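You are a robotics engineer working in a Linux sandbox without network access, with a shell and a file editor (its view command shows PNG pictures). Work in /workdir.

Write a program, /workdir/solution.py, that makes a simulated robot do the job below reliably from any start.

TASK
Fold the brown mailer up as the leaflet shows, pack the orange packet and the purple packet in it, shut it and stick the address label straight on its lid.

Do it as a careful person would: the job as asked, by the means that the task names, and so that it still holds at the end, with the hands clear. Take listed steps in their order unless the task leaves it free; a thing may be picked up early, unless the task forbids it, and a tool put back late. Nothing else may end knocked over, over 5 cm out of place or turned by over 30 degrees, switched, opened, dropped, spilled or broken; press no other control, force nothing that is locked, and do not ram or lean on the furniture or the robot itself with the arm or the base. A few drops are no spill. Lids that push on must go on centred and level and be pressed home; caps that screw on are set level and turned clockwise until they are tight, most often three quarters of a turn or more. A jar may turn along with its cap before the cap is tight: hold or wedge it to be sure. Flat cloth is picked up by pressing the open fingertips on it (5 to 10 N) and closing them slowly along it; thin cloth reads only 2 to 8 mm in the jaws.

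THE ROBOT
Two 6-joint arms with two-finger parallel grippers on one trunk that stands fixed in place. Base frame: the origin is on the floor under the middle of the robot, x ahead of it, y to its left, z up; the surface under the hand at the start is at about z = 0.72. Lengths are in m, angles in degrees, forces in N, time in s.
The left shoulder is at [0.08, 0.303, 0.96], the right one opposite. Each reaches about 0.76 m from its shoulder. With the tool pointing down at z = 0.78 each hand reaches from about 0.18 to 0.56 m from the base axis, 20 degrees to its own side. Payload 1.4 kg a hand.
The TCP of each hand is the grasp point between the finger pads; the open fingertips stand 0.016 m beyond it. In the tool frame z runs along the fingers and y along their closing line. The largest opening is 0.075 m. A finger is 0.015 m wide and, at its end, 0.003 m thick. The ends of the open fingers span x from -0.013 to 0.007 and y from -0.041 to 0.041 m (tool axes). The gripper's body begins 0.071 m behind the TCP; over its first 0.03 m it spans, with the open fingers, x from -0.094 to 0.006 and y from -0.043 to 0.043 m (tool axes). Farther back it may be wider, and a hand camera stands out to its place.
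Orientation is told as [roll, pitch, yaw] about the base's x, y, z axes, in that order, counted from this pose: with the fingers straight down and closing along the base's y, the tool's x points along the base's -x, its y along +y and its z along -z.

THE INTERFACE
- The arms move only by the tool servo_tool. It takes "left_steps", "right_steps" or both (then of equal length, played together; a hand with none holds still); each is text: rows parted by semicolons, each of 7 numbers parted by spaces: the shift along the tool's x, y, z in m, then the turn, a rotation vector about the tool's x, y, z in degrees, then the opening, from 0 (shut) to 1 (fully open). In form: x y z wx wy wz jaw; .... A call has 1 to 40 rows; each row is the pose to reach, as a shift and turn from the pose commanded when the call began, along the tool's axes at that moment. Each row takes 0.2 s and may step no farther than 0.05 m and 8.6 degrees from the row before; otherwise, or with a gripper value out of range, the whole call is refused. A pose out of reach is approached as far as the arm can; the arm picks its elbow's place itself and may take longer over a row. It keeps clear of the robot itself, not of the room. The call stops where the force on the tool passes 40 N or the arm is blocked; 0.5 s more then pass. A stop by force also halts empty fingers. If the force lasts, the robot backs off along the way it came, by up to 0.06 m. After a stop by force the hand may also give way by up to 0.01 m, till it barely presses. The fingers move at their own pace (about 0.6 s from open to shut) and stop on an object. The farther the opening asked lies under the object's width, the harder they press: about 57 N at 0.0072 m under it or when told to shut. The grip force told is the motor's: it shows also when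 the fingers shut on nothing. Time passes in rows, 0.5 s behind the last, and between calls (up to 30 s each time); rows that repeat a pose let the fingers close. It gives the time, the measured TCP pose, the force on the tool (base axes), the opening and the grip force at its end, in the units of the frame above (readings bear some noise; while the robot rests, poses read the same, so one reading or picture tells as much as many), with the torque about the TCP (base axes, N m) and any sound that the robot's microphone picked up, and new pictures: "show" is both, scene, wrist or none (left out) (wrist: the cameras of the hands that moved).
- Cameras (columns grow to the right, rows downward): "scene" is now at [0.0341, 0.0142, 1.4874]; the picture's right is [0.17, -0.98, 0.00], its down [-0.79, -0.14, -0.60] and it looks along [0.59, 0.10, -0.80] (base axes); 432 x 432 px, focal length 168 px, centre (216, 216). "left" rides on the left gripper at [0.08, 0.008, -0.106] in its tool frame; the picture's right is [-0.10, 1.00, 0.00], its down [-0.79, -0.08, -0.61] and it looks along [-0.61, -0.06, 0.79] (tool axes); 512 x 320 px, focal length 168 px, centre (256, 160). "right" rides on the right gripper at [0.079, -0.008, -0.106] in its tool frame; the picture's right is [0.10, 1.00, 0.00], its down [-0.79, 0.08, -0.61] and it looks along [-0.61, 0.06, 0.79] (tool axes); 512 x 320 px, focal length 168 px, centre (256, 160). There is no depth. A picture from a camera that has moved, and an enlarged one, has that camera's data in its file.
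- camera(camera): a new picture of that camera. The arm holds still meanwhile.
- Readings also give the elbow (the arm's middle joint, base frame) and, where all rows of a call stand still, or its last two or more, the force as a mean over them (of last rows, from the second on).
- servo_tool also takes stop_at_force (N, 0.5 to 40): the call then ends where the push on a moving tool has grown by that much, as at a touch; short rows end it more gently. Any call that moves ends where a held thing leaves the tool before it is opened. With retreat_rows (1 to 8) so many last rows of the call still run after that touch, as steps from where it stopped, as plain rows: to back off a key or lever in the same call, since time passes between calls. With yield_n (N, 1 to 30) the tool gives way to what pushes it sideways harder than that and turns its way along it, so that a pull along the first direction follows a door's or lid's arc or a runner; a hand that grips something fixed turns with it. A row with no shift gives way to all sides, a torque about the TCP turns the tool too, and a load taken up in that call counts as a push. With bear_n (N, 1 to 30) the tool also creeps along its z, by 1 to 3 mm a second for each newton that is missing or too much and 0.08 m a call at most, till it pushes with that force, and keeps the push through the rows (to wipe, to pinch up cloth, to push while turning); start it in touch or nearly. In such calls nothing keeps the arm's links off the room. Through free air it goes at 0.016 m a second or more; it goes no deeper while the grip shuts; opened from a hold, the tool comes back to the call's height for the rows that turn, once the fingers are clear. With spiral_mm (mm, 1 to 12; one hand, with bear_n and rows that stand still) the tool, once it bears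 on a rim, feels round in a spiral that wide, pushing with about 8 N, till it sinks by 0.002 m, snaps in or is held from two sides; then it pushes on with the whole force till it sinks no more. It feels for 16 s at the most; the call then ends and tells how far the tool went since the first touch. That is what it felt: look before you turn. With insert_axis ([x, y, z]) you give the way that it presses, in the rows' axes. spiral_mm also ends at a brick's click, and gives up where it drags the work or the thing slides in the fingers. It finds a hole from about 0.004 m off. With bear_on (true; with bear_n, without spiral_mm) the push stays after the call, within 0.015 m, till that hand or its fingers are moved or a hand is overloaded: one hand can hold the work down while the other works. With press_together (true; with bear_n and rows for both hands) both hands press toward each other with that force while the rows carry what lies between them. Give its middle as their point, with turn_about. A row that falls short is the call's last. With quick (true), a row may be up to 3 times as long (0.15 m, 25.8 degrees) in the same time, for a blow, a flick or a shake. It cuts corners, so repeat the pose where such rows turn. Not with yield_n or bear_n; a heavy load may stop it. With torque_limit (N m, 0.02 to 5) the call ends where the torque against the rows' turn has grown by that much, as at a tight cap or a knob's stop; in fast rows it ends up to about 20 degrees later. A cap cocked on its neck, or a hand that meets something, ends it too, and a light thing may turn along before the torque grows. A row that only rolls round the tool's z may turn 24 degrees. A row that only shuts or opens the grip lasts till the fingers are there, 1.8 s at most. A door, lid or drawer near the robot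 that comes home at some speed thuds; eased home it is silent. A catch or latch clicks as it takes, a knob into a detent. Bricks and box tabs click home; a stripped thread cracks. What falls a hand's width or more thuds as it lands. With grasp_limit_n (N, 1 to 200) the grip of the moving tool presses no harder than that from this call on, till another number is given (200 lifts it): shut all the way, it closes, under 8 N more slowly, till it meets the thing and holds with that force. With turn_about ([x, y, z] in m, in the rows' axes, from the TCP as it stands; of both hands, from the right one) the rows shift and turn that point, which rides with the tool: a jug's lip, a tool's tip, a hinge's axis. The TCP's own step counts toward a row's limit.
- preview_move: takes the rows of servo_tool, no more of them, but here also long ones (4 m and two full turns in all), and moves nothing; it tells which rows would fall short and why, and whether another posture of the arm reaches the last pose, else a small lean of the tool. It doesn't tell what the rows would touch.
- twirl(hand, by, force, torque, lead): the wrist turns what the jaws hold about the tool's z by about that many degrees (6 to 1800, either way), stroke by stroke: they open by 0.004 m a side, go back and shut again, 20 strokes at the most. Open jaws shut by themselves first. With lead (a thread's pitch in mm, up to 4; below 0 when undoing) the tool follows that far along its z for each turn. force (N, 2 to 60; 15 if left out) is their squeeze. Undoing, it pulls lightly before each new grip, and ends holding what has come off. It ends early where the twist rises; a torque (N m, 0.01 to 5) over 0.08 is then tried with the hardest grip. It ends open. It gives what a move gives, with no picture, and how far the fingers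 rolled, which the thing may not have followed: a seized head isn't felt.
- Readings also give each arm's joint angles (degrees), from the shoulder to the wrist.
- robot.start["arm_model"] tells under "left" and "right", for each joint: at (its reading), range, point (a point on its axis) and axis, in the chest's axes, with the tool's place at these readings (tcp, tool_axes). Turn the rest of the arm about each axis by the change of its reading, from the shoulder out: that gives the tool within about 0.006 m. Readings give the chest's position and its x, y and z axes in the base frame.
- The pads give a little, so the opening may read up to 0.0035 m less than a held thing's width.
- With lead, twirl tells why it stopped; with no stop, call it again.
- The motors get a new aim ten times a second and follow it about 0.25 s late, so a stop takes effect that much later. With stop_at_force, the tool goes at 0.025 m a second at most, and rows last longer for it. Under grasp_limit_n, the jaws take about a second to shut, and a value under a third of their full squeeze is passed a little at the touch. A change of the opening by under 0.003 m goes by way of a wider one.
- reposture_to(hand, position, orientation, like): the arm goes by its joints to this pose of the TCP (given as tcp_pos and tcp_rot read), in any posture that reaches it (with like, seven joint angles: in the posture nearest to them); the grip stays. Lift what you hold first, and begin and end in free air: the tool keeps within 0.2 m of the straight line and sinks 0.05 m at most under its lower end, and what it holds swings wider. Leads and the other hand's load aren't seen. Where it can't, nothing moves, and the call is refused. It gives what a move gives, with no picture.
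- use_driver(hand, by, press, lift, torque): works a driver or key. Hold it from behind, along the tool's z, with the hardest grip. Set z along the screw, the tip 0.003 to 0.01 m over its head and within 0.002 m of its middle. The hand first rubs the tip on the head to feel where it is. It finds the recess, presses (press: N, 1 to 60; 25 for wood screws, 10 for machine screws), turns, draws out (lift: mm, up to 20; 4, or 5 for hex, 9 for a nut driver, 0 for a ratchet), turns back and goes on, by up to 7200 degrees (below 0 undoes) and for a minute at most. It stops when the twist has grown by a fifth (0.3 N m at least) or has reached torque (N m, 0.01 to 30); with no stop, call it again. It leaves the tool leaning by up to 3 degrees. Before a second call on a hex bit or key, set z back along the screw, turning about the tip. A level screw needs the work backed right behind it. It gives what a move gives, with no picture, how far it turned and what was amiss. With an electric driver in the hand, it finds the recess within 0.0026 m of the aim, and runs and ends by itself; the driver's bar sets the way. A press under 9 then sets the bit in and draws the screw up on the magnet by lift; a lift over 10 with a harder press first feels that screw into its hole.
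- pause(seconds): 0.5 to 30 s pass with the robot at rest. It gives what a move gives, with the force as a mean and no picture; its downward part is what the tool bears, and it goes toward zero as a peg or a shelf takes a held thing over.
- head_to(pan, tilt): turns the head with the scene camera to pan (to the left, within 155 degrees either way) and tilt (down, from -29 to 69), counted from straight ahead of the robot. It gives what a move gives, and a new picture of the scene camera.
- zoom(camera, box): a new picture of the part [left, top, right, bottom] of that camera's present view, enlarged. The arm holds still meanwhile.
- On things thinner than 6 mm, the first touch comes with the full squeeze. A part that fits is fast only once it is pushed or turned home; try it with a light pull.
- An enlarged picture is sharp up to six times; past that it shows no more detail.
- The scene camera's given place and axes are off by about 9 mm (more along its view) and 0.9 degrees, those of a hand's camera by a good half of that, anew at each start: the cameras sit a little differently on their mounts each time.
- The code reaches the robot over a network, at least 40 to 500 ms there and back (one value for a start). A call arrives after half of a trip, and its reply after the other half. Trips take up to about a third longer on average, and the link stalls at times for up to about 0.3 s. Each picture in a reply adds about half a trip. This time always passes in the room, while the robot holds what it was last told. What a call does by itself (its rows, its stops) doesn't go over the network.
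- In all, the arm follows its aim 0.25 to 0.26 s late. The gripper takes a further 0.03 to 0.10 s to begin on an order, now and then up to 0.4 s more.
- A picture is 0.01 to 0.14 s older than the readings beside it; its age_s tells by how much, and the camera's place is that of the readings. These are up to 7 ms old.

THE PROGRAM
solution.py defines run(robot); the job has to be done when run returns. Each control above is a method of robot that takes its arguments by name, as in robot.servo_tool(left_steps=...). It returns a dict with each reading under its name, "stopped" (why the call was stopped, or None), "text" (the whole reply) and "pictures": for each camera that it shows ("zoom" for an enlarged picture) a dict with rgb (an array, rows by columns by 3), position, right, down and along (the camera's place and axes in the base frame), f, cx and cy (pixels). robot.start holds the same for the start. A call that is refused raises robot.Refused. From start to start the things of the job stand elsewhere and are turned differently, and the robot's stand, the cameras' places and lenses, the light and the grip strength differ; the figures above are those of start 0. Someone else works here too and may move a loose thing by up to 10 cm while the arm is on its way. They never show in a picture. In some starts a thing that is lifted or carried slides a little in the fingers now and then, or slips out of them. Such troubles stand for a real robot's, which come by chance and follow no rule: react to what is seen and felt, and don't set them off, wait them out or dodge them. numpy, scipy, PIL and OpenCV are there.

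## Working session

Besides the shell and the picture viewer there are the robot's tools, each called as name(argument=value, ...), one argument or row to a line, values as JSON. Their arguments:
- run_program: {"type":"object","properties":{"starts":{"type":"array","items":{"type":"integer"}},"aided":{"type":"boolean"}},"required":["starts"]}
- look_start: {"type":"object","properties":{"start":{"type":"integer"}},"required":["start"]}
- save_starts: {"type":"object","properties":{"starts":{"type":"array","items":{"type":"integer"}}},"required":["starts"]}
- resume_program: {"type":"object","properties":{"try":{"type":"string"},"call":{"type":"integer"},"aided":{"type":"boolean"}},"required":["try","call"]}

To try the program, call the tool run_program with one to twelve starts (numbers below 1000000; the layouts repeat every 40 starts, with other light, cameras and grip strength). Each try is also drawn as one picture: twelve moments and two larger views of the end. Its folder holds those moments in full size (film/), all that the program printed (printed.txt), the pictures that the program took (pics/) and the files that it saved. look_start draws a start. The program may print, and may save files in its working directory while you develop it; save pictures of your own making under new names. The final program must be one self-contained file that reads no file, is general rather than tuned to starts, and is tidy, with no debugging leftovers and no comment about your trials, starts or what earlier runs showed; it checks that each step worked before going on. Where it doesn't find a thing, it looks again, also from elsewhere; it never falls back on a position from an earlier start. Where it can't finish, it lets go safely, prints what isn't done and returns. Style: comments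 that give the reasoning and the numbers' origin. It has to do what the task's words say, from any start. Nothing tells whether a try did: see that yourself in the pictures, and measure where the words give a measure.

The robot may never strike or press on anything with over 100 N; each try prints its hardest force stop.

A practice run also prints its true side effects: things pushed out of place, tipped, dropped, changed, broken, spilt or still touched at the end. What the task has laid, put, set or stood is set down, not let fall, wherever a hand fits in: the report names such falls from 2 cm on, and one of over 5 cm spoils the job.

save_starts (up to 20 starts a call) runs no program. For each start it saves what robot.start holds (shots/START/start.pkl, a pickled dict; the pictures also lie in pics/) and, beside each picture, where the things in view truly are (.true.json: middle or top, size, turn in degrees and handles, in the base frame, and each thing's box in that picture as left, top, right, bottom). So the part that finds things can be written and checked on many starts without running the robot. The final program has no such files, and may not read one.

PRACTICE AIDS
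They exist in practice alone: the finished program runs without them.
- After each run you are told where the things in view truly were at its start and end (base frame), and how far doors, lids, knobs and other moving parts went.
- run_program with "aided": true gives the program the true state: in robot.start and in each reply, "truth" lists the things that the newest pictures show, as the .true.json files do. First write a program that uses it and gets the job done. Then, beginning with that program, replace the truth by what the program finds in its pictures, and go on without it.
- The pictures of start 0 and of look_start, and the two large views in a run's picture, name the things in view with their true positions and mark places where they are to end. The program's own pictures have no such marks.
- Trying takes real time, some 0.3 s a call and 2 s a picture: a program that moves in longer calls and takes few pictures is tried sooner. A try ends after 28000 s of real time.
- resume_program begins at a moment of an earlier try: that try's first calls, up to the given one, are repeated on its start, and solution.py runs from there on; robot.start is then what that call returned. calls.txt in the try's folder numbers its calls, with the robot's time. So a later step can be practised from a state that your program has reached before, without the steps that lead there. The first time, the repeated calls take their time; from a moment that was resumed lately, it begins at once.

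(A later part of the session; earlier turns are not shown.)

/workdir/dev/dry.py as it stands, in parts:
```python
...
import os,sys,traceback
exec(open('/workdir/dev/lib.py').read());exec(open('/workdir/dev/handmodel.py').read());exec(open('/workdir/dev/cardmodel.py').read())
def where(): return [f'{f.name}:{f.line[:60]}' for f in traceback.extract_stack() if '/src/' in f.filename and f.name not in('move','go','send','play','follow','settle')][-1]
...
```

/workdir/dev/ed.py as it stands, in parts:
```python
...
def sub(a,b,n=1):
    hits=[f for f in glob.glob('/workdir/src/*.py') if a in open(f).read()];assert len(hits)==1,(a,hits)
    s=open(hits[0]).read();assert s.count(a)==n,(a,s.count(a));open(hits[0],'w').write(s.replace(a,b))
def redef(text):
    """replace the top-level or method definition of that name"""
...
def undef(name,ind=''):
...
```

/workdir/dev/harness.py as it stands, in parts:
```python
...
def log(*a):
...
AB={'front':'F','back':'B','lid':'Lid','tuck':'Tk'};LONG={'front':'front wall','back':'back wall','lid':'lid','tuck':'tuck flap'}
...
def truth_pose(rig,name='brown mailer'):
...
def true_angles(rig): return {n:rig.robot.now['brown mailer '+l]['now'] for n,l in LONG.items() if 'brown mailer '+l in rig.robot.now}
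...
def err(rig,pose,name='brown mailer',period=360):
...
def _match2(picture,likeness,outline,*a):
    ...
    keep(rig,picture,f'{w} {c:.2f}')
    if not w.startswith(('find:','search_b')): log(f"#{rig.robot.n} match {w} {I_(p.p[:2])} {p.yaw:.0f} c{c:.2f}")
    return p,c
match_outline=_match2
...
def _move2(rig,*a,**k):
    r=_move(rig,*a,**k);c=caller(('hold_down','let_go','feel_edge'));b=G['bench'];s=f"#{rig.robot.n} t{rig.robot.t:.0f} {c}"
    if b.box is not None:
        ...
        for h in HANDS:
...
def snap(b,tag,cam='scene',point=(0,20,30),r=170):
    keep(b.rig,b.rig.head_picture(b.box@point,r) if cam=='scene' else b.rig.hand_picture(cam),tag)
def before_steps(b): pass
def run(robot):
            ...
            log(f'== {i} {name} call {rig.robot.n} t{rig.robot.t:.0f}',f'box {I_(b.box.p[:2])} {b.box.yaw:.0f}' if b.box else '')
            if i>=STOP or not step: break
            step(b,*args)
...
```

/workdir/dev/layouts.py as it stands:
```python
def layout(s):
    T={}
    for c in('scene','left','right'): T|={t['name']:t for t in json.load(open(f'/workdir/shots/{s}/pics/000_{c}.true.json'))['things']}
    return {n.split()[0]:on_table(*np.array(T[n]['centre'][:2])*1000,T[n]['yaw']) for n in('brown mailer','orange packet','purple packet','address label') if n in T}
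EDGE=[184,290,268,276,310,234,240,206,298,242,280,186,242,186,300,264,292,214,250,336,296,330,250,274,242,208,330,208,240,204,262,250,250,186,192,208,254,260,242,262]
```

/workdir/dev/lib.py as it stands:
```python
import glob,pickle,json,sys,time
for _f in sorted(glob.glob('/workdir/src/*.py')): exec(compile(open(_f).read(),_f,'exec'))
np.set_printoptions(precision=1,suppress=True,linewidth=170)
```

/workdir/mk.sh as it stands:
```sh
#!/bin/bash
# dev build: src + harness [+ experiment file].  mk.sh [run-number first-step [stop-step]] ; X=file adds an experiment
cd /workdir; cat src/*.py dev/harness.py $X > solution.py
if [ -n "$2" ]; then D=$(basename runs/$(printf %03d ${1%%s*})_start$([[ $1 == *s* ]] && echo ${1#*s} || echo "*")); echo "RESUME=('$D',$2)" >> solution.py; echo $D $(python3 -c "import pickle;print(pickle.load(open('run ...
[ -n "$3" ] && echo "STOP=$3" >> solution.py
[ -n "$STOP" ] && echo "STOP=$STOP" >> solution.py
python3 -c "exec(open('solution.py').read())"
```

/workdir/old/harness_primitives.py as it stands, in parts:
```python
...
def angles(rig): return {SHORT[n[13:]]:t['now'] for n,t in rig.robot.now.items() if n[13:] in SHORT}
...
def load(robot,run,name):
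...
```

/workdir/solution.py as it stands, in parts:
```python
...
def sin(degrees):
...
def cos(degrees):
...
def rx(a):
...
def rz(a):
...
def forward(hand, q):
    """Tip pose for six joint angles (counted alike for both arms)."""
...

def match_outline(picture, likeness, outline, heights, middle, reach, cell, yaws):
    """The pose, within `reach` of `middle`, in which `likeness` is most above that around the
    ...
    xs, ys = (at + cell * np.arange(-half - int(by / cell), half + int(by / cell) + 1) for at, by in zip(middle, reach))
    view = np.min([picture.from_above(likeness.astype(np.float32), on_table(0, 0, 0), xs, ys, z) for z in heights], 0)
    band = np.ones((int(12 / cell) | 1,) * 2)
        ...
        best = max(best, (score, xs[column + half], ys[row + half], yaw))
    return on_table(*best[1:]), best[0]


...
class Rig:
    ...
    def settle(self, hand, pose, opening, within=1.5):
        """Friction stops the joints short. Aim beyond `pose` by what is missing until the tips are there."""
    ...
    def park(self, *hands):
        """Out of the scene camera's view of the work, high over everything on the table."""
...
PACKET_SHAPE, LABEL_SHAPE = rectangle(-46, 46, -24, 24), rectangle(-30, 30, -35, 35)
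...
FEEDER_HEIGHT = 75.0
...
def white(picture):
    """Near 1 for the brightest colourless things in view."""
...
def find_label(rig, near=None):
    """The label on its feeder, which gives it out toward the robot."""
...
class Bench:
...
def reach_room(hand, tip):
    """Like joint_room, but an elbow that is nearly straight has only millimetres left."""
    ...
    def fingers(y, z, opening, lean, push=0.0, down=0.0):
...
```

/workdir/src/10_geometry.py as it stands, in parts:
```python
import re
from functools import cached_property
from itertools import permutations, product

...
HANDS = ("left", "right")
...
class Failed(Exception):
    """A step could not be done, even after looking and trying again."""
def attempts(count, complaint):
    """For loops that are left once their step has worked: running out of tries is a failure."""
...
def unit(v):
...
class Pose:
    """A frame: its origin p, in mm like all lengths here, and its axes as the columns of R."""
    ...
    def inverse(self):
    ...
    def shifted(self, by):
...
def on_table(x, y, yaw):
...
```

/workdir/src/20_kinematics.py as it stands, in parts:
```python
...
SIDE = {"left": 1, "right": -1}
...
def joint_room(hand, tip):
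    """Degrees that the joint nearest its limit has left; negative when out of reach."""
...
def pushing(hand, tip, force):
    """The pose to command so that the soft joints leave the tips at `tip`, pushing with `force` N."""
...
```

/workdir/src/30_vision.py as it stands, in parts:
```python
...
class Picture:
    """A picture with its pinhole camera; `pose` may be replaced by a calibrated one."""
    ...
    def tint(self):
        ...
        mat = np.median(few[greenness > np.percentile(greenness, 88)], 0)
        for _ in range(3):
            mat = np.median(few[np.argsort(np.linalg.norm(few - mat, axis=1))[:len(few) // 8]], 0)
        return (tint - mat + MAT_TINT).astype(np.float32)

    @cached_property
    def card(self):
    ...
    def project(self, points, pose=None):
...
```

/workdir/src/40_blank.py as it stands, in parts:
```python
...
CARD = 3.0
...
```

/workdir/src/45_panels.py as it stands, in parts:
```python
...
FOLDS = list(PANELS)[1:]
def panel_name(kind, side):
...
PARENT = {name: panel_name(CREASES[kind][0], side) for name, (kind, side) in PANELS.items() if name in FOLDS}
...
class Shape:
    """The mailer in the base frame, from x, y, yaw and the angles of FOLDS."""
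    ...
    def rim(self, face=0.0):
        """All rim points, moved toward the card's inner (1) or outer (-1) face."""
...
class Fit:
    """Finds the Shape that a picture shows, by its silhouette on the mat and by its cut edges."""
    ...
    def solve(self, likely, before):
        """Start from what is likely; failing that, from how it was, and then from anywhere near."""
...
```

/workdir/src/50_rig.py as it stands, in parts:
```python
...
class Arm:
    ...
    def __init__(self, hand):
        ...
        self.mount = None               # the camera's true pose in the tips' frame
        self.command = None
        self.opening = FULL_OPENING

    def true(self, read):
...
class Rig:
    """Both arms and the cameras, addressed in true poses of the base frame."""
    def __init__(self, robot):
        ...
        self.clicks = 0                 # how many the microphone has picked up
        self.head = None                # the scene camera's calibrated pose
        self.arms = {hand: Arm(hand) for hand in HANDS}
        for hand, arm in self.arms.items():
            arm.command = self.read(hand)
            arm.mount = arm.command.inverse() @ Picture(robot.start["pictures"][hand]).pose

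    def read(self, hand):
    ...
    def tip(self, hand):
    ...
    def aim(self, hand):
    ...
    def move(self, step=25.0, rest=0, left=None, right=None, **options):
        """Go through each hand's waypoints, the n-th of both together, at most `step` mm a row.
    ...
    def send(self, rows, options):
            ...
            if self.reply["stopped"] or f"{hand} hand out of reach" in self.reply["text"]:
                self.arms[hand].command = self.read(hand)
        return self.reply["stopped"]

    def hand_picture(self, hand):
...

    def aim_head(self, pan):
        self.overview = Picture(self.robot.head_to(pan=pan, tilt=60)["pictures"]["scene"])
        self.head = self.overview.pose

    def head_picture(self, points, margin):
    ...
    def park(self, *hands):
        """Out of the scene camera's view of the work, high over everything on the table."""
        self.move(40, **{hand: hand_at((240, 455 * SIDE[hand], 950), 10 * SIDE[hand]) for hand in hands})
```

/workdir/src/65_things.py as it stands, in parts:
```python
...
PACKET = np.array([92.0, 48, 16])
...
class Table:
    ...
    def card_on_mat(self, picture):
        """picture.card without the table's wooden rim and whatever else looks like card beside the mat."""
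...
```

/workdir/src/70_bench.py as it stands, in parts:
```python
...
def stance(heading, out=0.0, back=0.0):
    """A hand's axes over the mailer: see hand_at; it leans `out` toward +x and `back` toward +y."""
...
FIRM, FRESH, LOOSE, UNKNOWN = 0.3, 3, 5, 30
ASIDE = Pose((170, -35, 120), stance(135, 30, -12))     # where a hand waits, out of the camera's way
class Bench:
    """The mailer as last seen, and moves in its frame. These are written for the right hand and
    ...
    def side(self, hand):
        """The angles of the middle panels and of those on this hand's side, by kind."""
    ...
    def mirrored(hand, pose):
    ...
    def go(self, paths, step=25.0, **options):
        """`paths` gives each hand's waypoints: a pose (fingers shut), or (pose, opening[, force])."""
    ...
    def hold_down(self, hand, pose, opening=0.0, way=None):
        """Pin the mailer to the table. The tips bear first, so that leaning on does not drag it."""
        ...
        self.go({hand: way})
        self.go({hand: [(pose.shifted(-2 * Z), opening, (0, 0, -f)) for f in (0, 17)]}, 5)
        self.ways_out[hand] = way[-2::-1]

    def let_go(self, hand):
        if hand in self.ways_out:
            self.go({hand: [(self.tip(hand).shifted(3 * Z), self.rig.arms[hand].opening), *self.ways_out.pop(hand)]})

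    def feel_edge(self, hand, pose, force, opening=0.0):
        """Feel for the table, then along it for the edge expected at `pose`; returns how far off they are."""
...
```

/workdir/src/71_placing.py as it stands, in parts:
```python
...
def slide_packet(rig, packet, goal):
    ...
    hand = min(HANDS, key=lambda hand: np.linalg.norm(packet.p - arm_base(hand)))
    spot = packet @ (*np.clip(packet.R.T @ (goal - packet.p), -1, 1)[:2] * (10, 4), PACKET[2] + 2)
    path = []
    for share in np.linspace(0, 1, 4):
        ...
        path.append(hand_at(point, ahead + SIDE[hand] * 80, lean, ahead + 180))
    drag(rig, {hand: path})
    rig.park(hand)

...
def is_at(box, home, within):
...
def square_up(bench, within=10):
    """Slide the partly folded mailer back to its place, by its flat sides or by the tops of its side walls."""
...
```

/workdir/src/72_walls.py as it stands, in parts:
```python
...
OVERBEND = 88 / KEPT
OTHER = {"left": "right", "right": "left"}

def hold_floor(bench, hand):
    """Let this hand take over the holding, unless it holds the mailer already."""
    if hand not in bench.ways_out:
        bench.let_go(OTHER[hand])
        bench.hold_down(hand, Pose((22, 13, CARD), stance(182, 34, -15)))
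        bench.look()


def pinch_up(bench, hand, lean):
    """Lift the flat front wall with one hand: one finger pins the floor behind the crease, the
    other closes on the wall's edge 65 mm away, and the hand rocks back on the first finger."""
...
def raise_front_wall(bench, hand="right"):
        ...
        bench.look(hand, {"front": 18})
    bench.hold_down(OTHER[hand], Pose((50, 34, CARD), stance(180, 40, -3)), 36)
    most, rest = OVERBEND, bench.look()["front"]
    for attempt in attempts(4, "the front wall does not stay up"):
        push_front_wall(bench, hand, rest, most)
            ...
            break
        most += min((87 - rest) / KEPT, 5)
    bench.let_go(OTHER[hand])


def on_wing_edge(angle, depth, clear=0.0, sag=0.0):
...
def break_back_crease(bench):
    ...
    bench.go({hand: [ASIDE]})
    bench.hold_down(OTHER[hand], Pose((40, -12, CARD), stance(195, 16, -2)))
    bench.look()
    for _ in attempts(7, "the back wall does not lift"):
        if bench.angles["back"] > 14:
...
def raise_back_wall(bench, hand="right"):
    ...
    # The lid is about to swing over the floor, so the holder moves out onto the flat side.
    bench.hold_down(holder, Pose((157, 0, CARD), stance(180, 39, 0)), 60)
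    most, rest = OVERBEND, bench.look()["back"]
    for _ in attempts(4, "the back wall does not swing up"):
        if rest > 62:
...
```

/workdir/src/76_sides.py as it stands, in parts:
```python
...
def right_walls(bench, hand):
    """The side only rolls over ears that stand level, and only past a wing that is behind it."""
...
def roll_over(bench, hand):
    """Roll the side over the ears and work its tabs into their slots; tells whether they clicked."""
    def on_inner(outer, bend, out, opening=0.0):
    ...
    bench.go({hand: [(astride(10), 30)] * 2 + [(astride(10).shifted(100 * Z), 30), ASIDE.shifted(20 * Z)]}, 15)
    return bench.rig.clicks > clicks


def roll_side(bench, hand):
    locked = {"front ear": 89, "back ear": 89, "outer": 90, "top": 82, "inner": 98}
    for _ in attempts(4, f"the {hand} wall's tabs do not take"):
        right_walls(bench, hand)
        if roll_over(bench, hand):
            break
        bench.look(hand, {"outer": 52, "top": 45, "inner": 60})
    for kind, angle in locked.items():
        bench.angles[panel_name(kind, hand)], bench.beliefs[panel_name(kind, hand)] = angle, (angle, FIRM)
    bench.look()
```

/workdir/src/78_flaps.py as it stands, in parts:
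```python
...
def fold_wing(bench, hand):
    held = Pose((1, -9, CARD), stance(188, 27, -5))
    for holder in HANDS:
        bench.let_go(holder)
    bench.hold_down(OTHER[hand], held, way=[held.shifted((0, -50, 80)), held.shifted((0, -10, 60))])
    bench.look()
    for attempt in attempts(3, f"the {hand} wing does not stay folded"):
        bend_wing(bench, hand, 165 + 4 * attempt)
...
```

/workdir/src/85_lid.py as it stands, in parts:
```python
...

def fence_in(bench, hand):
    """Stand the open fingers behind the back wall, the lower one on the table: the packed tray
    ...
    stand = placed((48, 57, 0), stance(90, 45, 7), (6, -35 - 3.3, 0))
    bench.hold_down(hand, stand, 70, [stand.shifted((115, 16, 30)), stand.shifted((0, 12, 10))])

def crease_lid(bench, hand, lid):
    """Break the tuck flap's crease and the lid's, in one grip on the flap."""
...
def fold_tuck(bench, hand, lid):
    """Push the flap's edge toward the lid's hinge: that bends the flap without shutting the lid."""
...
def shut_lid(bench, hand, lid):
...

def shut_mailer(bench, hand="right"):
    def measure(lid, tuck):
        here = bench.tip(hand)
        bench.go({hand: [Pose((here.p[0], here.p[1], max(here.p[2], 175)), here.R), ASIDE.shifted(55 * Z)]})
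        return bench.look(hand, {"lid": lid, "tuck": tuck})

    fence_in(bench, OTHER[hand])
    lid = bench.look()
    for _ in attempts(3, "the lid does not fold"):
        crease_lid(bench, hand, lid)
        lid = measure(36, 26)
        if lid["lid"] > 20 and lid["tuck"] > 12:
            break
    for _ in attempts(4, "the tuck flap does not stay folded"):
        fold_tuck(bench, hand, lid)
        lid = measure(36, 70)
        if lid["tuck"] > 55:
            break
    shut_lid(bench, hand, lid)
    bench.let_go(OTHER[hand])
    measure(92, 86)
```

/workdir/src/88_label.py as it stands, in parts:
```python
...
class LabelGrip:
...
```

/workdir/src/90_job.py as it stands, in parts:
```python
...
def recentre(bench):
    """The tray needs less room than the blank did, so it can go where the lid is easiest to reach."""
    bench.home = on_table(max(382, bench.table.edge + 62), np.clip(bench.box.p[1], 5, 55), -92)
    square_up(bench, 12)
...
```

```bash
cd /workdir; python3 - <<'EOF'
exec(open('dev/ed.py').read())
# --- resync
sub("""        self.command = None
""","""        self.command = None
        self.in_step = True             # whether `command` is known to be the robot's own
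""")
sub("""                self.arms[hand].command = self.read(hand)
        return self.reply["stopped"]
""","""                self.arms[hand].command, self.arms[hand].in_step = self.read(hand), False
        return self.reply["stopped"]

    def get_in_step(self, hand):
        \"\"\"After a stop under load, the reading may be 10 mm from the robot's command. A move to
        a pose of the base frame, made in free air, sets that command anew.\"\"\"
        if not self.arms[hand].in_step:
            self.arms[hand].command, self.arms[hand].in_step = self.read(hand), True
            position, orientation, like = (self.reply[f"{hand}_{key}"] for key in ("tcp_pos", "tcp_rot", "joint angles"))
            with suppress(self.robot.Refused):
                self.reply = self.robot.reposture_to(hand=hand, position=position, orientation=orientation, like=like)
""")
sub("import re\n","import re\nfrom contextlib import suppress\n")
sub("""950), 10 * SIDE[hand]) for hand in hands})
""","""950), 10 * SIDE[hand]) for hand in hands})
        for hand in hands:
            self.get_in_step(hand)
""")
sub("""*self.ways_out.pop(hand)]})
""","""*self.ways_out.pop(hand)]})
            self.rig.get_in_step(hand)
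""")
# --- close-ups by any camera
sub("""        self.head = None                # the scene camera's calibrated pose
""","""        self.views = {camera: Picture(data) for camera, data in robot.start["pictures"].items()}
        self.head = None                # the scene camera's calibrated pose
""")
sub("""Picture(robot.start["pictures"][hand]).pose""","self.views[hand].pose")
redef('''
    def aim_head(self, pan):
        self.head = Picture(self.robot.head_to(pan=pan, tilt=60)["pictures"]["scene"]).pose
''')
redef('''
    def head_picture(self, points, margin, camera="scene"):
        """An enlarged picture of these points and of `margin` mm around them."""
        view, points = self.views[camera], np.reshape(points, (-1, 3))
        pose = self.tip(camera) @ self.arms[camera].mount if camera in HANDS else self.head
        pixels, size = view.project(points, pose), np.array(view.rgb.shape[1::-1])
        middle = np.clip((pixels.min(0) + pixels.max(0)) / 2, 0, size - 1)
        half = np.ptp(pixels, axis=0) / 2 + view.f * margin / np.linalg.norm(points[0] - pose.p)
        half = size * (half / size).max()
        box = np.clip([middle - half, middle + half], 0, size - 1)
        picture = Picture(self.robot.zoom(camera=camera, box=[int(v) for v in box.flat])["pictures"]["zoom"])
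        picture.pose = pose
        return picture
''')
import glob
for f in glob.glob('src/*.py')+['dev/harness.py']:
    s=open(f).read();open(f,'w').write(s.replace('head_picture','close_up'))
redef('''
    def look(self, hand="right", bent=None, camera="scene"):
        """Measure the mailer's place and angles; `bent` tells where the last step should have left creases."""
        for free in set(HANDS) - set(self.ways_out):
            self.rig.get_in_step(free)
        bent = {panel_name(kind, hand): angle for kind, angle in (bent or {}).items()}
        lifted = set(bent)
        for name in FOLDS:
            if PARENT[name] in lifted and self.beliefs[name] == (0.0, FIRM):
                lifted.add(name)
                self.beliefs[name] = 0.0, FRESH
        self.beliefs |= {name: (angle, UNKNOWN) for name, angle in bent.items()}
        shape, misfit = self.fit(camera, self.box, bent, 40)
        if misfit > 0.02 and camera == "scene":
            # The mailer may have been moved out of the picture, and a wide one tells where to.
            shape, misfit = min((shape, misfit), self.fit(camera, self.fit(camera, self.box, bent, 160)[0].box, bent, 40),
                                key=lambda fitted: fitted[1])
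            if misfit > 0.1:
                raise Failed("the mailer does not look as it should")
        self.angles = shape.angles
        if camera == "scene":
            self.box = shape.box
        self.beliefs |= {name: (shape.angles[name], LOOSE) for name in FOLDS if self.beliefs[name][1] > FRESH}
        return self.side(hand)

    def fit(self, camera, box, bent, margin):
        place = [*box.p[:2], box.yaw]
        expected, spread = np.array([(value, 10) for value in place] + list(self.beliefs.values())).T
        likely, before = (np.array(place + list(angles.values())) for angles in (self.angles | bent, self.angles))
        picture = self.rig.close_up(np.vstack([Shape(likely).rim(), Shape(before).rim()]), margin, camera)
        fit = Fit(picture, self.table.card_on_mat(picture), expected, spread)
        state = fit.solve(likely, before)
        return Shape(state), fit.misfit(state)
''')
# --- drag with feedback
redef('''
def drag(rig, paths, press=4.0):
    """Press with shut fingertips, and take what lies under them along each hand's path. The tips
    grip it with a friction of 1, the table with 0.4, and the joints need 2.5 N to move at all."""
    rig.move(30, **{hand: [(path[0].shifted(z * Z), 0) for z in (90, 10)] for hand, path in paths.items()})
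    rig.move(5, **{hand: path[0].shifted(-5 * Z) for hand, path in paths.items()})
    # From here on the paths count from where the tips have come down.
    paths = {hand: [pose.shifted(rig.tip(hand).p - path[0].p) for pose in path] for hand, path in paths.items()}
    ways = {hand: unit(np.gradient([pose.p for pose in path], axis=0) + 1e-9) for hand, path in paths.items()}
    pulls = {hand: (2.5 + press / 2) * way for hand, way in ways.items()}
    rig.move(5, **{hand: pushing(hand, path[0], -press * Z) for hand, path in paths.items()})
    rig.move(10, rest=1, **{hand: [pushing(hand, pose, pull - press * Z) for pose, pull in zip(path, pulls[hand])]
                            for hand, path in paths.items()})
    for _ in range(3):
        lags = {hand: (path[-1].p - rig.tip(hand).p) * (1, 1, 0) for hand, path in paths.items()}
        if max(map(np.linalg.norm, lags.values())) < 4:
            break
        for hand, lag in lags.items():
            pulls[hand][-1] += np.clip(0.2 * lag, -1.5, 1.5)
        rig.move(6, **{hand: pushing(hand, path[-1], pulls[hand][-1] - press * Z) for hand, path in paths.items()})
    rig.move(15, **{hand: [pushing(hand, rig.tip(hand), -press * Z), rig.tip(hand).shifted(2 * Z),
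                           rig.tip(hand).shifted(90 * Z)] for hand in paths})
''')
sub("""    spot = packet @ (*np.clip(packet.R.T @ (goal - packet.p), -1, 1)[:2] * (10, 4), PACKET[2] + 2)
""","""    # Pressed ahead of its middle, the packet would tip over its long edge.
    spot = packet @ (*unit(packet.R.T @ (goal - packet.p) + 1e-9)[:2] * (8, -7), PACKET[2] + 1)
""")
sub("""    drag(rig, {hand: path})""","""    drag(rig, {hand: path}, 3)""")
sub("for f in (0, 17)]","for f in (0, 14)]")
# --- holding
sub('''def hold_floor(bench, hand):
    """Let this hand take over the holding, unless it holds the mailer already."""
    if hand not in bench.ways_out:
        bench.let_go(OTHER[hand])
        bench.hold_down(hand, Pose((22, 13, CARD), stance(182, 34, -15)))
        bench.look()
''','''def hold_down(bench, hand, pose, opening=0.0, way=None):
    """Pin the mailer to the table with this hand alone, and look where that has left it."""
    way = [(point, opening) for point in (ASIDE, *(way or [pose.shifted(85 * Z)]), pose.shifted(9 * Z))]
    for holder in HANDS:
        bench.let_go(holder)
    for _ in attempts(4, "the mailer does not lie still"):
        square_up(bench, 22)
        bench.go({hand: way[:2]})
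        if not bench.has_moved():
            break
        bench.rig.move(**{hand: bench.rig.aim(hand).shifted(60 * Z)})
    bench.go({hand: way[2:]})
    # The tips bear first, so that leaning on does not drag the mailer.
    bench.go({hand: [(pose.shifted(-2 * Z), opening, -force * Z) for force in (0, 14)]}, 5)
    bench.ways_out[hand] = way[-2::-1]
    return bench.look(OTHER[hand])


def hold_floor(bench, hand):
    """Let this hand take over the holding, unless it holds the mailer already."""
    if hand not in bench.ways_out:
        hold_down(bench, hand, Pose((22, 13, CARD), stance(182, 34, -15)))
''')
undef('hold_down','    ')
sub("""    def let_go(self, hand):""","""    def has_moved(self):
        before = self.box
        self.look()
        return not is_at(self.box, before, 6)

    def let_go(self, hand):""")
sub("""    bench.hold_down(OTHER[hand], Pose((50, 34, CARD), stance(180, 40, -3)), 36)
    most, rest = OVERBEND, bench.look()["front"]
""","""    hold_down(bench, OTHER[hand], Pose((50, 34, CARD), stance(180, 40, -3)), 36)
    most, rest = OVERBEND, bench.angles["front"]
""")
sub("""    bench.hold_down(OTHER[hand], Pose((40, -12, CARD), stance(195, 16, -2)))
    bench.look()
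""","""    hold_down(bench, OTHER[hand], Pose((40, -12, CARD), stance(195, 16, -2)))
""")
sub("""    bench.hold_down(holder, Pose((157, 0, CARD), stance(180, 39, 0)), 60)
    most, rest = OVERBEND, bench.look()["back"]
""","""    hold_down(bench, holder, Pose((157, 0, CARD), stance(180, 39, 0)), 60)
    most, rest = OVERBEND, bench.angles["back"]
""")
sub("""KEPT, 5)
    bench.go({hand: [ASIDE]})
""","""KEPT, 5)
    bench.go({hand: [ASIDE]})
    bench.let_go(holder)
""")
sub("""    for holder in HANDS:
        bench.let_go(holder)
    bench.hold_down(OTHER[hand], held, way=[held.shifted((0, -50, 80)), held.shifted((0, -10, 60))])
    bench.look()
""","""    hold_down(bench, OTHER[hand], held, way=[held.shifted((0, -50, 80)), held.shifted((0, -10, 60))])
""")
sub("    bench.hold_down(hand, stand, 70,","    return hold_down(bench, hand, stand, 70,")
sub("""            break
        pinch_up(bench""","""            break
        square_up(bench, 22)
        pinch_up(bench""")
sub("""    for _ in range(3):
        if is_at(bench.box, bench.home, within):
            return
        paths = {}
""","""    for attempt in range(3):
        if is_at(bench.box, bench.home, 12 if attempt else within):
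            return
        paths = {}
""")
# --- roll
redef('''
def roll_side(bench, hand):
    locked = {"front ear": 89, "back ear": 89, "outer": 90, "top": 82, "inner": 98}
    clicks = bench.rig.clicks
    for _ in attempts(5, f"the {hand} wall's tabs do not take"):
        right_walls(bench, hand)
        roll_over(bench, hand)
        if bench.rig.clicks == clicks and bench.look(hand, {"outer": 52, "top": 45, "inner": 60})["outer"] > 80:
            press_wall_top(bench, hand)
        if bench.rig.clicks > clicks:
            break
    for kind, angle in locked.items():
        bench.angles[panel_name(kind, hand)], bench.beliefs[panel_name(kind, hand)] = angle, (angle, FIRM)
    bench.look()
''')
sub("""def roll_side(bench, hand):""",'''def press_wall_top(bench, hand):
    """A wall that stays up without a click has its tabs only just in the slots."""
    top = Pose((76, -12, 56), stance(90, 0, -33))
    bench.go({hand: [top.shifted(z * Z) for z in (60, 10)]})
    bench.go({hand: [top] + [(top.shifted(-2 * Z), 0, -10 * Z)] * 3 + [top.shifted(5 * Z)]}, 6)
    bench.go({hand: [top.shifted(60 * Z), ASIDE.shifted(20 * Z)]})


def roll_side(bench, hand):''')
sub("""; tells whether they clicked.""",""".""")
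sub("""    return bench.rig.clicks > clicks
""","")
sub("max(382, bench.table.edge + 62)","max(392, bench.table.edge + 66)")
# --- lid
redef('''
def shut_mailer(bench, hand="right"):
    def measure(lid, tuck):
        """From above, the lid's angles hardly show, so the hand looks at them from the side."""
        here, opening = bench.tip(hand), bench.rig.arms[hand].opening
        bench.go({hand: [(Pose((*here.p[:2], max(here.p[2] + 15, 175)), here.R), opening), (SIDE_VIEW, opening)]})
        bench.look(hand, {"lid": lid, "tuck": tuck})
        return bench.look(hand, {"lid": lid, "tuck": tuck}, camera=hand)

    lid = fence_in(bench, OTHER[hand])
    for _ in attempts(3, "the lid does not fold"):
        crease_lid(bench, hand, lid)
        lid = measure(36, 26)
        if lid["lid"] > 20 and lid["tuck"] > 12:
            break
    for _ in attempts(6, "the lid does not stay shut"):
        if lid["tuck"] < 55:
            fold_tuck(bench, hand, lid)
            lid = measure(36, 70)
        else:
            shut_lid(bench, hand, lid)
            lid = measure(92, 86)
        if lid["back"] + lid["lid"] > 172:
            break
    bench.let_go(OTHER[hand])
    bench.beliefs = {name: (angle, FIRM) for name, angle in bench.angles.items()}
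''')
sub("""def fence_in(bench, hand):""","""SIDE_VIEW = Pose((150, -35, 185), stance(150, 25, -12))


def fence_in(bench, hand):""")
EOF
cat > /tmp/a.py <<'EOF'
exec(open('/workdir/dev/vlib.py').read());exec(open('/workdir/dev/layouts.py').read())
st=pickle.load(open('shots/1/start.pkl','rb'))
class R: start=st
rig=Rig(R);box=on_table(392,30,-92);T=box@SIDE_VIEW;print(inverse('right',T));C=T@rig.arms['right'].mount;print(box.inverse()@C.p)
print(rig.views['right'].project(box@np.array([(x,y,z) for x in(-85,85) for y in(-55,55) for z in (0,150)]),C).round().T)
for x,y,yaw in((400,0,-70),(400,-30,-62),(410,-30,-55),(410,-50,-60)):
    b=on_table(x,y,yaw);print(x,y,yaw,[inverse('right',b@LABEL_PLACE@LabelGrip('right',-1,p,0).at(-20,z)).round() for p,z in((25,150),(50,60),(90,60))],[round(joint_room(h,b@Bench.mirrored(h,Pose((79, -15, 57), stance(180, 22, -16))))) for h in HANDS])
EOF
python3 /tmp/a.py
```

```text
[ 27.    3.2  26.4  37.2  15.6 -27.8]
[265.7 -88.3 256.4]
[[304. 312. 262. 262. 285. 293. 227. 219.]
 [121. 180. 131. 186.  60. 141.  83. 157.]]
400 0 -70 [array([ 44.,  17.,  64., -54., -21., 100.]), array([ 40.,  26.,  49., -23., -13., 106.]), array([ 34.,  42.,   1.,  47.,  -0., 104.])] [47, 41]
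400 -30 -62 [array([ 32.,  15.,  68., -58.,  -4.,  92.]), array([ 31.,  24.,  52., -27.,  -2.,  93.]), array([30., 40.,  4., 46., -0., 92.])] [55, 27]
410 -30 -55 [array([ 26.,  17.,  64., -56.,   8.,  86.]), array([ 27.,  26.,  48., -24.,   5.,  84.]), array([29., 43., -2., 49.,  0., 84.])] [59, 18]
410 -50 -60 [array([ 25.,  15.,  68., -58.,   4.,  88.]), array([ 26.,  24.,  52., -26.,   3.,  87.]), array([27., 40.,  3., 46.,  0., 87.])] [61, 21]
```

```bash
cd /workdir; cp src/88_label.py old/88_label_flip.py; cat > src/88_label.py <<'EOF'
# --------------------------------------------------------------- the label
# Its frame stands on the table under its middle; it is fed out toward -y.

LID_HEIGHT = 55.5
LABEL_PLACE = Pose((18, 1, 0))      # on the lid, a little right of its middle, as in the leaflet
LABEL_PITCH = 50                    # flatter than this, the gripper's body would meet the table
LABEL_BITE = 14                     # how much of the label lies between the pads


def holding_label(frame, grip, y, z, opening=0.0, pitch=LABEL_PITCH, depth=0.0):
    """The waypoint that has the lower pad at (0, y, z) of `frame`, `depth` from its tip, and the label
    pointing along +y and `pitch` degrees down. `grip` is the hand's pose in the label's frame."""
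    return frame @ Pose((0, y, z), rx(-pitch)) @ grip.shifted((0, 35 - LABEL_BITE + depth, opening / 2)), opening


def label_grip(hand, label):
    """Fingers one above the other, turned aside in the label's plane if the robot's stand is in the way."""
    def grip(swing):
        return Pose((0, LABEL_BITE - 35, 0), rz(swing) @ rx(-90) @ rz(90 - 90 * SIDE[hand]))

    def merit(swing):
        poses = [holding_label(label, grip(swing), y, FEEDER_HEIGHT + z)[0] for y, z in ((-50, -10), (-15, 5), (0, 85))]
        # The corners of the gripper's body, of its camera and of the wrist have to stay beyond x = 130.
        nearest = min((pose @ [(-94, 0, -122), (100, 0, -148), (-44, 0, -205)])[:, 0].min() for pose in poses)
        return min(*(reach_room(hand, pose) for pose in poses), (nearest - 130) / 2, 14) - abs(swing) / 8

    return grip(max(range(-30, 31, 10), key=merit))


def take_label(rig, hand):
    """The label's free end stands 21 mm out from the feeder. The lower finger bends it up, so that
    the hand can grip it from above, and the hand peels the rest off the backing."""
    def under_edge(angle, opening, back=0.0, up=0.0):
        return holding_label(label, grip, -14 - 21 * cos(angle) - back, FEEDER_HEIGHT + 21 * sin(angle) + up, opening, depth=LABEL_BITE)

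    label = find_label(rig)
    grip = label_grip(hand, label)
    rig.move(25, **{hand: [under_edge(0, 36, 22, 70), under_edge(0, 36, 22)]})
    rig.settle(hand, *under_edge(0, 36, 4))
    rig.move(6, **{hand: [under_edge(angle, 36) for angle in (0, 25, LABEL_PITCH)]})
    rig.move(6, rest=3, **{hand: under_edge(LABEL_PITCH, 0)})
    rig.move(5, **{hand: [under_edge(LABEL_PITCH, 0, -y, z) for y, z in ((5, 15), (12, 30), (15, 50), (15, 80))]})
    return grip


def see_label(rig, plane, height=0.0):
    """The label's pose in a plane, near that plane's origin, or None."""
    picture = rig.close_up(plane @ (0, 0, height), 130)
    pose, contrast = match_outline(picture, white(picture), LABEL_SHAPE, (height,), (0, 0), (35, 35), 0.7, range(-30, 31), plane)
    return pose if contrast > 0.6 else None


def lay_label(rig, hand, grip, place):
    """The label hangs straight on from the pads. Its far edge slides 15 mm along the lid before it
    sticks; from there the hand lays it down toward itself and lets go by rolling forward."""
    def holding(y, z, *more):
        return holding_label(place, grip, y, LID_HEIGHT + z, *more)

    rig.move(20, **{hand: holding(-16, 70)})
    for y, z in ((-14, 56), (-14, 42), (-21, 27), (-26, 14), (-30, 6)):
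        rig.settle(hand, *holding(y, z))
    rig.move(8, **{hand: [holding(-32, 5, opening, pitch) for pitch, opening in ((60, 10), (75, 20), (88, 20))]
                   + [holding(-38, 8, 24, 88), holding(-38, 50, 24, 80)]})


def press_label(bench, hand, label):
    """Dab it down all over; wiping would drag the mailer along."""
    spots = [bench.mirrored(hand, label @ Pose((0, y, LID_HEIGHT))).p for y in (0, 10, 20, 29, -10, -20, -29)]
    for opening in (8, 42):
        poses = [Pose(spot, stance(90, 0, -20)) for spot in spots]
        bench.go({hand: [(poses[0].shifted(30 * Z), opening)]})
        bench.go({hand: [(pose.shifted(z * Z), opening, -force * Z) for pose in poses
                         for z, force in ((7, 0), (0, 5), (0, 5), (7, 0))]}, 8)
    bench.go({hand: [poses[0].shifted(60 * Z)]})


def stick_label(bench):
    rig = bench.rig
    rig.park(*HANDS)
    hand = "left" if find_label(rig).p[1] > 0 else "right"
    # The wrist only rolls far enough if the mailer's front is turned toward that shoulder.
    bench.home = on_table(max(400, bench.table.edge + 75), 25 * SIDE[hand], -90 - 26 * SIDE[hand])
    for _ in attempts(3, "the label does not come off its feeder"):
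        bench.look()
        square_up(bench, 16)
        rig.park(*HANDS)
        grip, place = take_label(rig, hand), bench.box @ LABEL_PLACE
        # Held nearly level, the label shows the scene camera how it sits in the fingers.
        rig.move(20, **{hand: [holding_label(place, grip, -16, 80, pitch=pitch) for pitch in (LABEL_PITCH, 20)]})
        held = see_label(rig, rig.tip(hand) @ grip.inverse())
        if held:
            break
        rig.park(hand)
    bench.look()
    lay_label(rig, hand, held.inverse() @ rig.tip(hand), bench.box @ LABEL_PLACE)
    rig.park(hand)
    bench.look()
    stuck = see_label(rig, bench.box @ LABEL_PLACE, LID_HEIGHT + 2)
    if not stuck:
        raise Failed("the label is not on the lid")
    press_label(bench, hand, bench.box.inverse() @ stuck)
    rig.park(hand)


EOF
python3 - <<'EOF'
exec(open('dev/ed.py').read())
sub("reach, cell, yaws):","reach, cell, yaws, plane=on_table(0, 0, 0)):")
sub("likeness.astype(np.float32), on_table(0, 0, 0), xs","likeness.astype(np.float32), plane, xs")
sub("    return on_table(*best[1:]), best[0]","    score, x, y, yaw = best\n    return plane @ Pose((x, y, 0), rz(yaw)), score")
sub("Pose((150, -35, 185), stance(150, 25, -12))","Pose((160, -35, 205), stance(150, 28, -12))")
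exec(open('dev/lib.py').read())
print(rx(-90)@rz(180))
EOF
python3 - <<'EOF'
s=open('/workdir/dev/harness.py').read()
s=s.replace("c{c:.2f}\")\n    return p,c","c{c:.2f}\"+(err(rig,p,'address label') if 'label' in w else ''))\n    return p,c")
s=s.replace("if i>=STOP or not step: break","""if not step:
                snap(b,'end',r=110);l=truth_pose(rig,'address label')
                if l: d=truth_pose(rig).inverse()@l;log('label',d.p[:2],d.yaw,rig.robot.now['address label'],{AB[k]:v for k,v in true_angles(rig).items()})
            if i>=STOP or not step: break""")
open('/workdir/dev/harness.py','w').write(s)
EOF
./mk.sh; python3 -m pyflakes solution.py 2>&1 | head
```

```text
[[-1. -0.  0.]
 [ 0. -0.  1.]
 [-0.  1.  0.]]
python3.13: No module named pyflakes
```

run_program(
  starts=[1,2,4],
  aided=true,
)

```text
start 1: the program ran to its end; ended at 1065 s after 444 calls; force stops 0; side effects: none; picture: runs/101_start1/film.png
truly, at the start (base frame, m): brown mailer middle [0.414, -0.024, 0.721], turned -91.0 degrees; orange packet middle [0.505, 0.259, 0.728], turned 54.0 degrees; brown mailer inside top [0.418, -0.024, 0.723], turned -91.0 degrees; purple packet middle [0.601, 0.2, 0.728], turned 85.0 degrees; address label middle [0.459, -0.368, 0.795], turned -84.0 degrees; brown mailer right front ear middle [0.333, -0.125, 0.721], turned to -0.0 degrees (shut 90.0, open 0.0); pin cap middle [0.38, 0.535, 0.738], turned -47.0 degrees; brown mailer right wall top middle [0.412, -0.166, 0.721], turned to 0.0 degrees (shut 90.0, open 0.0); brown mailer right outer wall middle [0.412, -0.135, 0.721], turned to -0.0 degrees (shut 90.0, open 0.0); brown mailer right inner wall middle [0.411, -0.196, 0.721], turned to 0.0 degrees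 (shut 90.0, open 0.0); brown mailer front wall middle [0.334, -0.023, 0.721], turned to 0.0 degrees (shut 90.0, open 0.0); wooden hub middle [0.39, 0.615, 0.746], turned -118.0 degrees; axle cap middle [0.445, 0.534, 0.742], turned 81.0 degrees; brown mailer right back ear middle [0.491, -0.128, 0.721], turned to 0.0 degrees (shut 90.0, open 0.0); bobbin cradle middle [0.465, 0.58, 0.73], turned -90.0 degrees; brown mailer back wall middle [0.494, -0.025, 0.721], turned to -0.0 degrees (shut 90.0, open 0.0)
truly, at the end (base frame, m): brown mailer middle [0.4, -0.026, 0.721], turned -62.0 degrees; purple packet middle [0.403, -0.032, 0.747], turned 118.0 degrees; address label middle [0.425, -0.033, 0.777], turned -59.0 degrees; wooden hub middle [0.39, 0.615, 0.746], turned -118.0 degrees; axle cap middle [0.445, 0.534, 0.742], turned 81.0 degrees; label feeder middle [0.507, -0.363, 0.757], turned -84.0 degrees; die spring middle [0.36, -0.684, 0.73], turned -90.0 degrees; bobbin cradle middle [0.465, 0.58, 0.73], turned -90.0 degrees; paper bobbin middle [0.52, 0.61, 0.777], turned -118.0 degrees; side guide middle [0.45, -0.66, 0.728], turned -90.0 degrees; die spring middle [0.36, -0.736, 0.73], turned -90.0 degrees; side guide middle [0.45, -0.71, 0.728], turned -90.0 degrees; die spring middle [0.36, -0.788, 0.73], turned -90.0 degrees; brown mailer right wall top middle [0.437, -0.097, 0.777], turned to 80.9 degrees (shut 90.0, open 0.0); feed block middle [0.555, -0.675, 0.738], turned -90.0 degrees
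truly, parts that move: brown mailer right front ear turns from 90 (shut) to 0 (open) degrees: -0 at the start, -20.8 to 152.5 on the way, 89.4 at the end; brown mailer right wall top turns from 90 (shut) to 0 (open) degrees: 0 at the start, 0 to 98.2 on the way, 80.9 at the end; brown mailer right outer wall turns from 90 (shut) to 0 (open) degrees: -0 at the start, -0.2 to 90.5 on the way, 89.5 at the end; brown mailer right inner wall turns from 90 (shut) to 0 (open) degrees: 0 at the start, -2.7 to 112.5 on the way, 98.2 at the end; brown mailer front wall turns from 90 (shut) to 0 (open) degrees: 0 at the start, 0 to 143.7 on the way, 88.1 at the end; brown mailer right back ear turns from 90 (shut) to 0 (open) degrees: 0 at the start, -28 to 155.4 on the way, 89.4 at the end; brown mailer back wall turns from 90 (shut) to 0 (open) degrees: -0 at the start, -0.1 to 148.3 on the way, 88.8 at the end; brown mailer left front ear turns from 90 (shut) to 0 (open) degrees: -0 at the start, -20.8 to 153.6 on the way, 89.4 at the end

start 2: the program ran to its end; ended at 370 s after 214 calls; force stops 3, the hardest at 40 N; side effects: ord mailer is still touched; picture: runs/101_start2/film.png
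truly, at the start (base frame, m): brown mailer middle [0.384, -0.038, 0.721], turned 55.0 degrees; orange packet middle [0.4, 0.294, 0.728], turned 25.0 degrees; brown mailer inside top [0.381, -0.035, 0.723], turned 55.0 degrees; purple packet middle [0.611, 0.237, 0.728], turned -175.0 degrees; address label middle [0.361, -0.4, 0.795], turned -65.0 degrees; brown mailer left outer wall middle [0.321, -0.129, 0.721], turned to -0.0 degrees (shut 90.0, open 0.0); brown mailer left wall top middle [0.304, -0.154, 0.721], turned to 0.0 degrees (shut 90.0, open 0.0); brown mailer left back ear middle [0.261, -0.077, 0.721], turned to 0.0 degrees (shut 90.0, open 0.0); brown mailer right back ear middle [0.378, 0.092, 0.721], turned to 0.0 degrees (shut 90.0, open 0.0); brown mailer right lid wing middle [0.306, 0.129, 0.721], turned to 0.0 degrees (shut 90.0, open 0.0); brown mailer left inner wall middle [0.286, -0.179, 0.721], turned to 0.0 degrees (shut 90.0, open 0.0); brown mailer left front ear middle [0.391, -0.167, 0.721], turned to -0.0 degrees (shut 90.0, open 0.0); brown mailer back wall middle [0.318, 0.008, 0.721], turned to -0.0 degrees (shut 90.0, open 0.0); brown mailer right wall top middle [0.465, 0.079, 0.721], turned to 0.0 degrees (shut 90.0, open 0.0); brown mailer right inner wall middle [0.482, 0.104, 0.721], turned to 0.0 degrees (shut 90.0, open 0.0); brown mailer right outer wall middle [0.448, 0.054, 0.721], turned to -0.0 degrees (shut 90.0, open 0.0)
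truly, at the end (base frame, m): brown mailer middle [0.352, 0.025, 0.721], turned -103.0 degrees; orange packet middle [0.4, 0.294, 0.728], turned 25.0 degrees; brown mailer inside top [0.356, 0.024, 0.723], turned -103.0 degrees; purple packet middle [0.611, 0.237, 0.728], turned -175.0 degrees; address label middle [0.361, -0.4, 0.795], turned -65.0 degrees; brown mailer front wall middle [0.299, 0.037, 0.749], turned to 86.1 degrees (shut 90.0, open 0.0); brown mailer left outer wall middle [0.376, 0.133, 0.722], turned to 0.2 degrees (shut 90.0, open 0.0); brown mailer back wall middle [0.43, 0.008, 0.722], turned to 1.5 degrees (shut 90.0, open 0.0); brown mailer left front ear middle [0.316, 0.138, 0.747], turned to -12.2 degrees (shut 90.0, open 0.0); brown mailer left back ear middle [0.451, 0.108, 0.722], turned to 0.5 degrees (shut 90.0, open 0.0); brown mailer left wall top middle [0.383, 0.164, 0.722], turned to -0.1 degrees (shut 90.0, open 0.0); brown mailer right lid wing middle [0.483, -0.098, 0.742], turned to 1.3 degrees (shut 90.0, open 0.0); brown mailer left inner wall middle [0.389, 0.193, 0.722], turned to 0.1 degrees (shut 90.0, open 0.0); brown mailer right outer wall middle [0.328, -0.083, 0.722], turned to 0.0 degrees (shut 90.0, open 0.0); brown mailer right front ear middle [0.272, -0.062, 0.747], turned to -12.2 degrees (shut 90.0, open 0.0); brown mailer lid middle [0.503, -0.008, 0.742], turned to 20.3 degrees (shut 90.0, open 0.0)
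truly, parts that move: brown mailer left outer wall turns from 90 (shut) to 0 (open) degrees: -0 at the start, -0.1 to 0.6 on the way, 0.2 at the end; brown mailer left wall top turns from 90 (shut) to 0 (open) degrees: 0 at the start, -0.2 to 0.2 on the way, -0.1 at the end; brown mailer left back ear turns from 90 (shut) to 0 (open) degrees: 0 at the start, 0 to 0.5 on the way, 0.5 at the end; brown mailer right back ear turns from 90 (shut) to 0 (open) degrees: 0 at the start, 0 to 0.6 on the way, 0.5 at the end; brown mailer right lid wing turns from 90 (shut) to 0 (open) degrees: 0 at the start, -1.6 to 1.3 on the way, 1.3 at the end; brown mailer left inner wall turns from 90 (shut) to 0 (open) degrees: 0 at the start, 0 to 0.2 on the way, 0.1 at the end; brown mailer left front ear turns from 90 (shut) to 0 (open) degrees: -0 at the start, -27.7 to 0.2 on the way, -12.2 at the end; brown mailer back wall turns from 90 (shut) to 0 (open) degrees: -0 at the start, -0.1 to 2.2 on the way, 1.5 at the end

start 4: the program ran to its end; ended at 46 s after 41 calls; force stops 0; side effects: none; picture: runs/101_start4/film.png
truly, at the start (base frame, m): brown mailer middle [0.482, 0.138, 0.721], turned 153.0 degrees; orange packet middle [0.371, 0.377, 0.728], turned -80.0 degrees; brown mailer inside top [0.48, 0.135, 0.723], turned 153.0 degrees; purple packet middle [0.54, 0.371, 0.728], turned 140.0 degrees; address label middle [0.551, -0.284, 0.795], turned -58.0 degrees; brown mailer right lid wing middle [0.328, 0.039, 0.721], turned to 0.0 degrees (shut 90.0, open 0.0); pin cap middle [0.38, 0.635, 0.738], turned -47.0 degrees; brown mailer tuck flap middle [0.375, -0.069, 0.721], turned to -0.0 degrees (shut 90.0, open 0.0); brown mailer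 lid middle [0.41, -0.003, 0.721], turned to -0.0 degrees (shut 90.0, open 0.0); wooden hub middle [0.39, 0.715, 0.746], turned -118.0 degrees; axle cap middle [0.445, 0.634, 0.742], turned 81.0 degrees; brown mailer right back ear middle [0.355, 0.115, 0.721], turned to 0.0 degrees (shut 90.0, open 0.0); brown mailer back wall middle [0.445, 0.067, 0.721], turned to -0.0 degrees (shut 90.0, open 0.0); brown mailer left lid wing middle [0.491, -0.045, 0.721], turned to 0.0 degrees (shut 90.0, open 0.0); bobbin cradle middle [0.465, 0.68, 0.73], turned -90.0 degrees; brown mailer right outer wall middle [0.384, 0.189, 0.721], turned to -0.0 degrees (shut 90.0, open 0.0)
truly, at the end (base frame, m): brown mailer middle [0.482, 0.138, 0.721], turned 153.0 degrees; orange packet middle [0.371, 0.377, 0.728], turned -80.0 degrees; brown mailer inside top [0.48, 0.135, 0.723], turned 153.0 degrees; purple packet middle [0.54, 0.371, 0.728], turned 140.0 degrees; address label middle [0.551, -0.284, 0.795], turned -58.0 degrees; die spring middle [0.36, -0.584, 0.73], turned -90.0 degrees; die spring middle [0.36, -0.636, 0.73], turned -90.0 degrees; pin cap middle [0.38, 0.635, 0.738], turned -47.0 degrees; side guide middle [0.45, -0.56, 0.728], turned -90.0 degrees; side guide middle [0.45, -0.61, 0.728], turned -90.0 degrees; die spring middle [0.36, -0.688, 0.73], turned -90.0 degrees; brown mailer right inner wall middle [0.329, 0.217, 0.721], turned to 0.0 degrees (shut 90.0, open 0.0); axle cap middle [0.445, 0.634, 0.742], turned 81.0 degrees; brown mailer right front ear middle [0.427, 0.255, 0.721], turned to -0.0 degrees (shut 90.0, open 0.0); brown mailer right wall top middle [0.356, 0.203, 0.721], turned to 0.0 degrees (shut 90.0, open 0.0); wooden hub middle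 [0.39, 0.715, 0.746], turned -118.0 degrees
truly, parts that move: brown mailer right lid wing turns from 90 (shut) to 0 (open) degrees: 0 at the start, 0 to 0 on the way, 0 at the end; brown mailer tuck flap turns from 90 (shut) to 0 (open) degrees: -0 at the start, -0 to -0 on the way, -0 at the end; brown mailer lid turns from 90 (shut) to 0 (open) degrees: -0 at the start, -0 to -0 on the way, -0 at the end; brown mailer right back ear turns from 90 (shut) to 0 (open) degrees: 0 at the start, 0 to 0 on the way, 0 at the end; brown mailer back wall turns from 90 (shut) to 0 (open) degrees: -0 at the start, -0 to -0 on the way, -0 at the end; brown mailer left lid wing turns from 90 (shut) to 0 (open) degrees: 0 at the start, 0 to 0 on the way, 0 at the end; brown mailer right outer wall turns from 90 (shut) to 0 (open) degrees: -0 at the start, -0 to -0 on the way, -0 at the end; brown mailer right inner wall turns from 90 (shut) to 0 (open) degrees: 0 at the start, 0 to 0 on the way, 0 at the end
```

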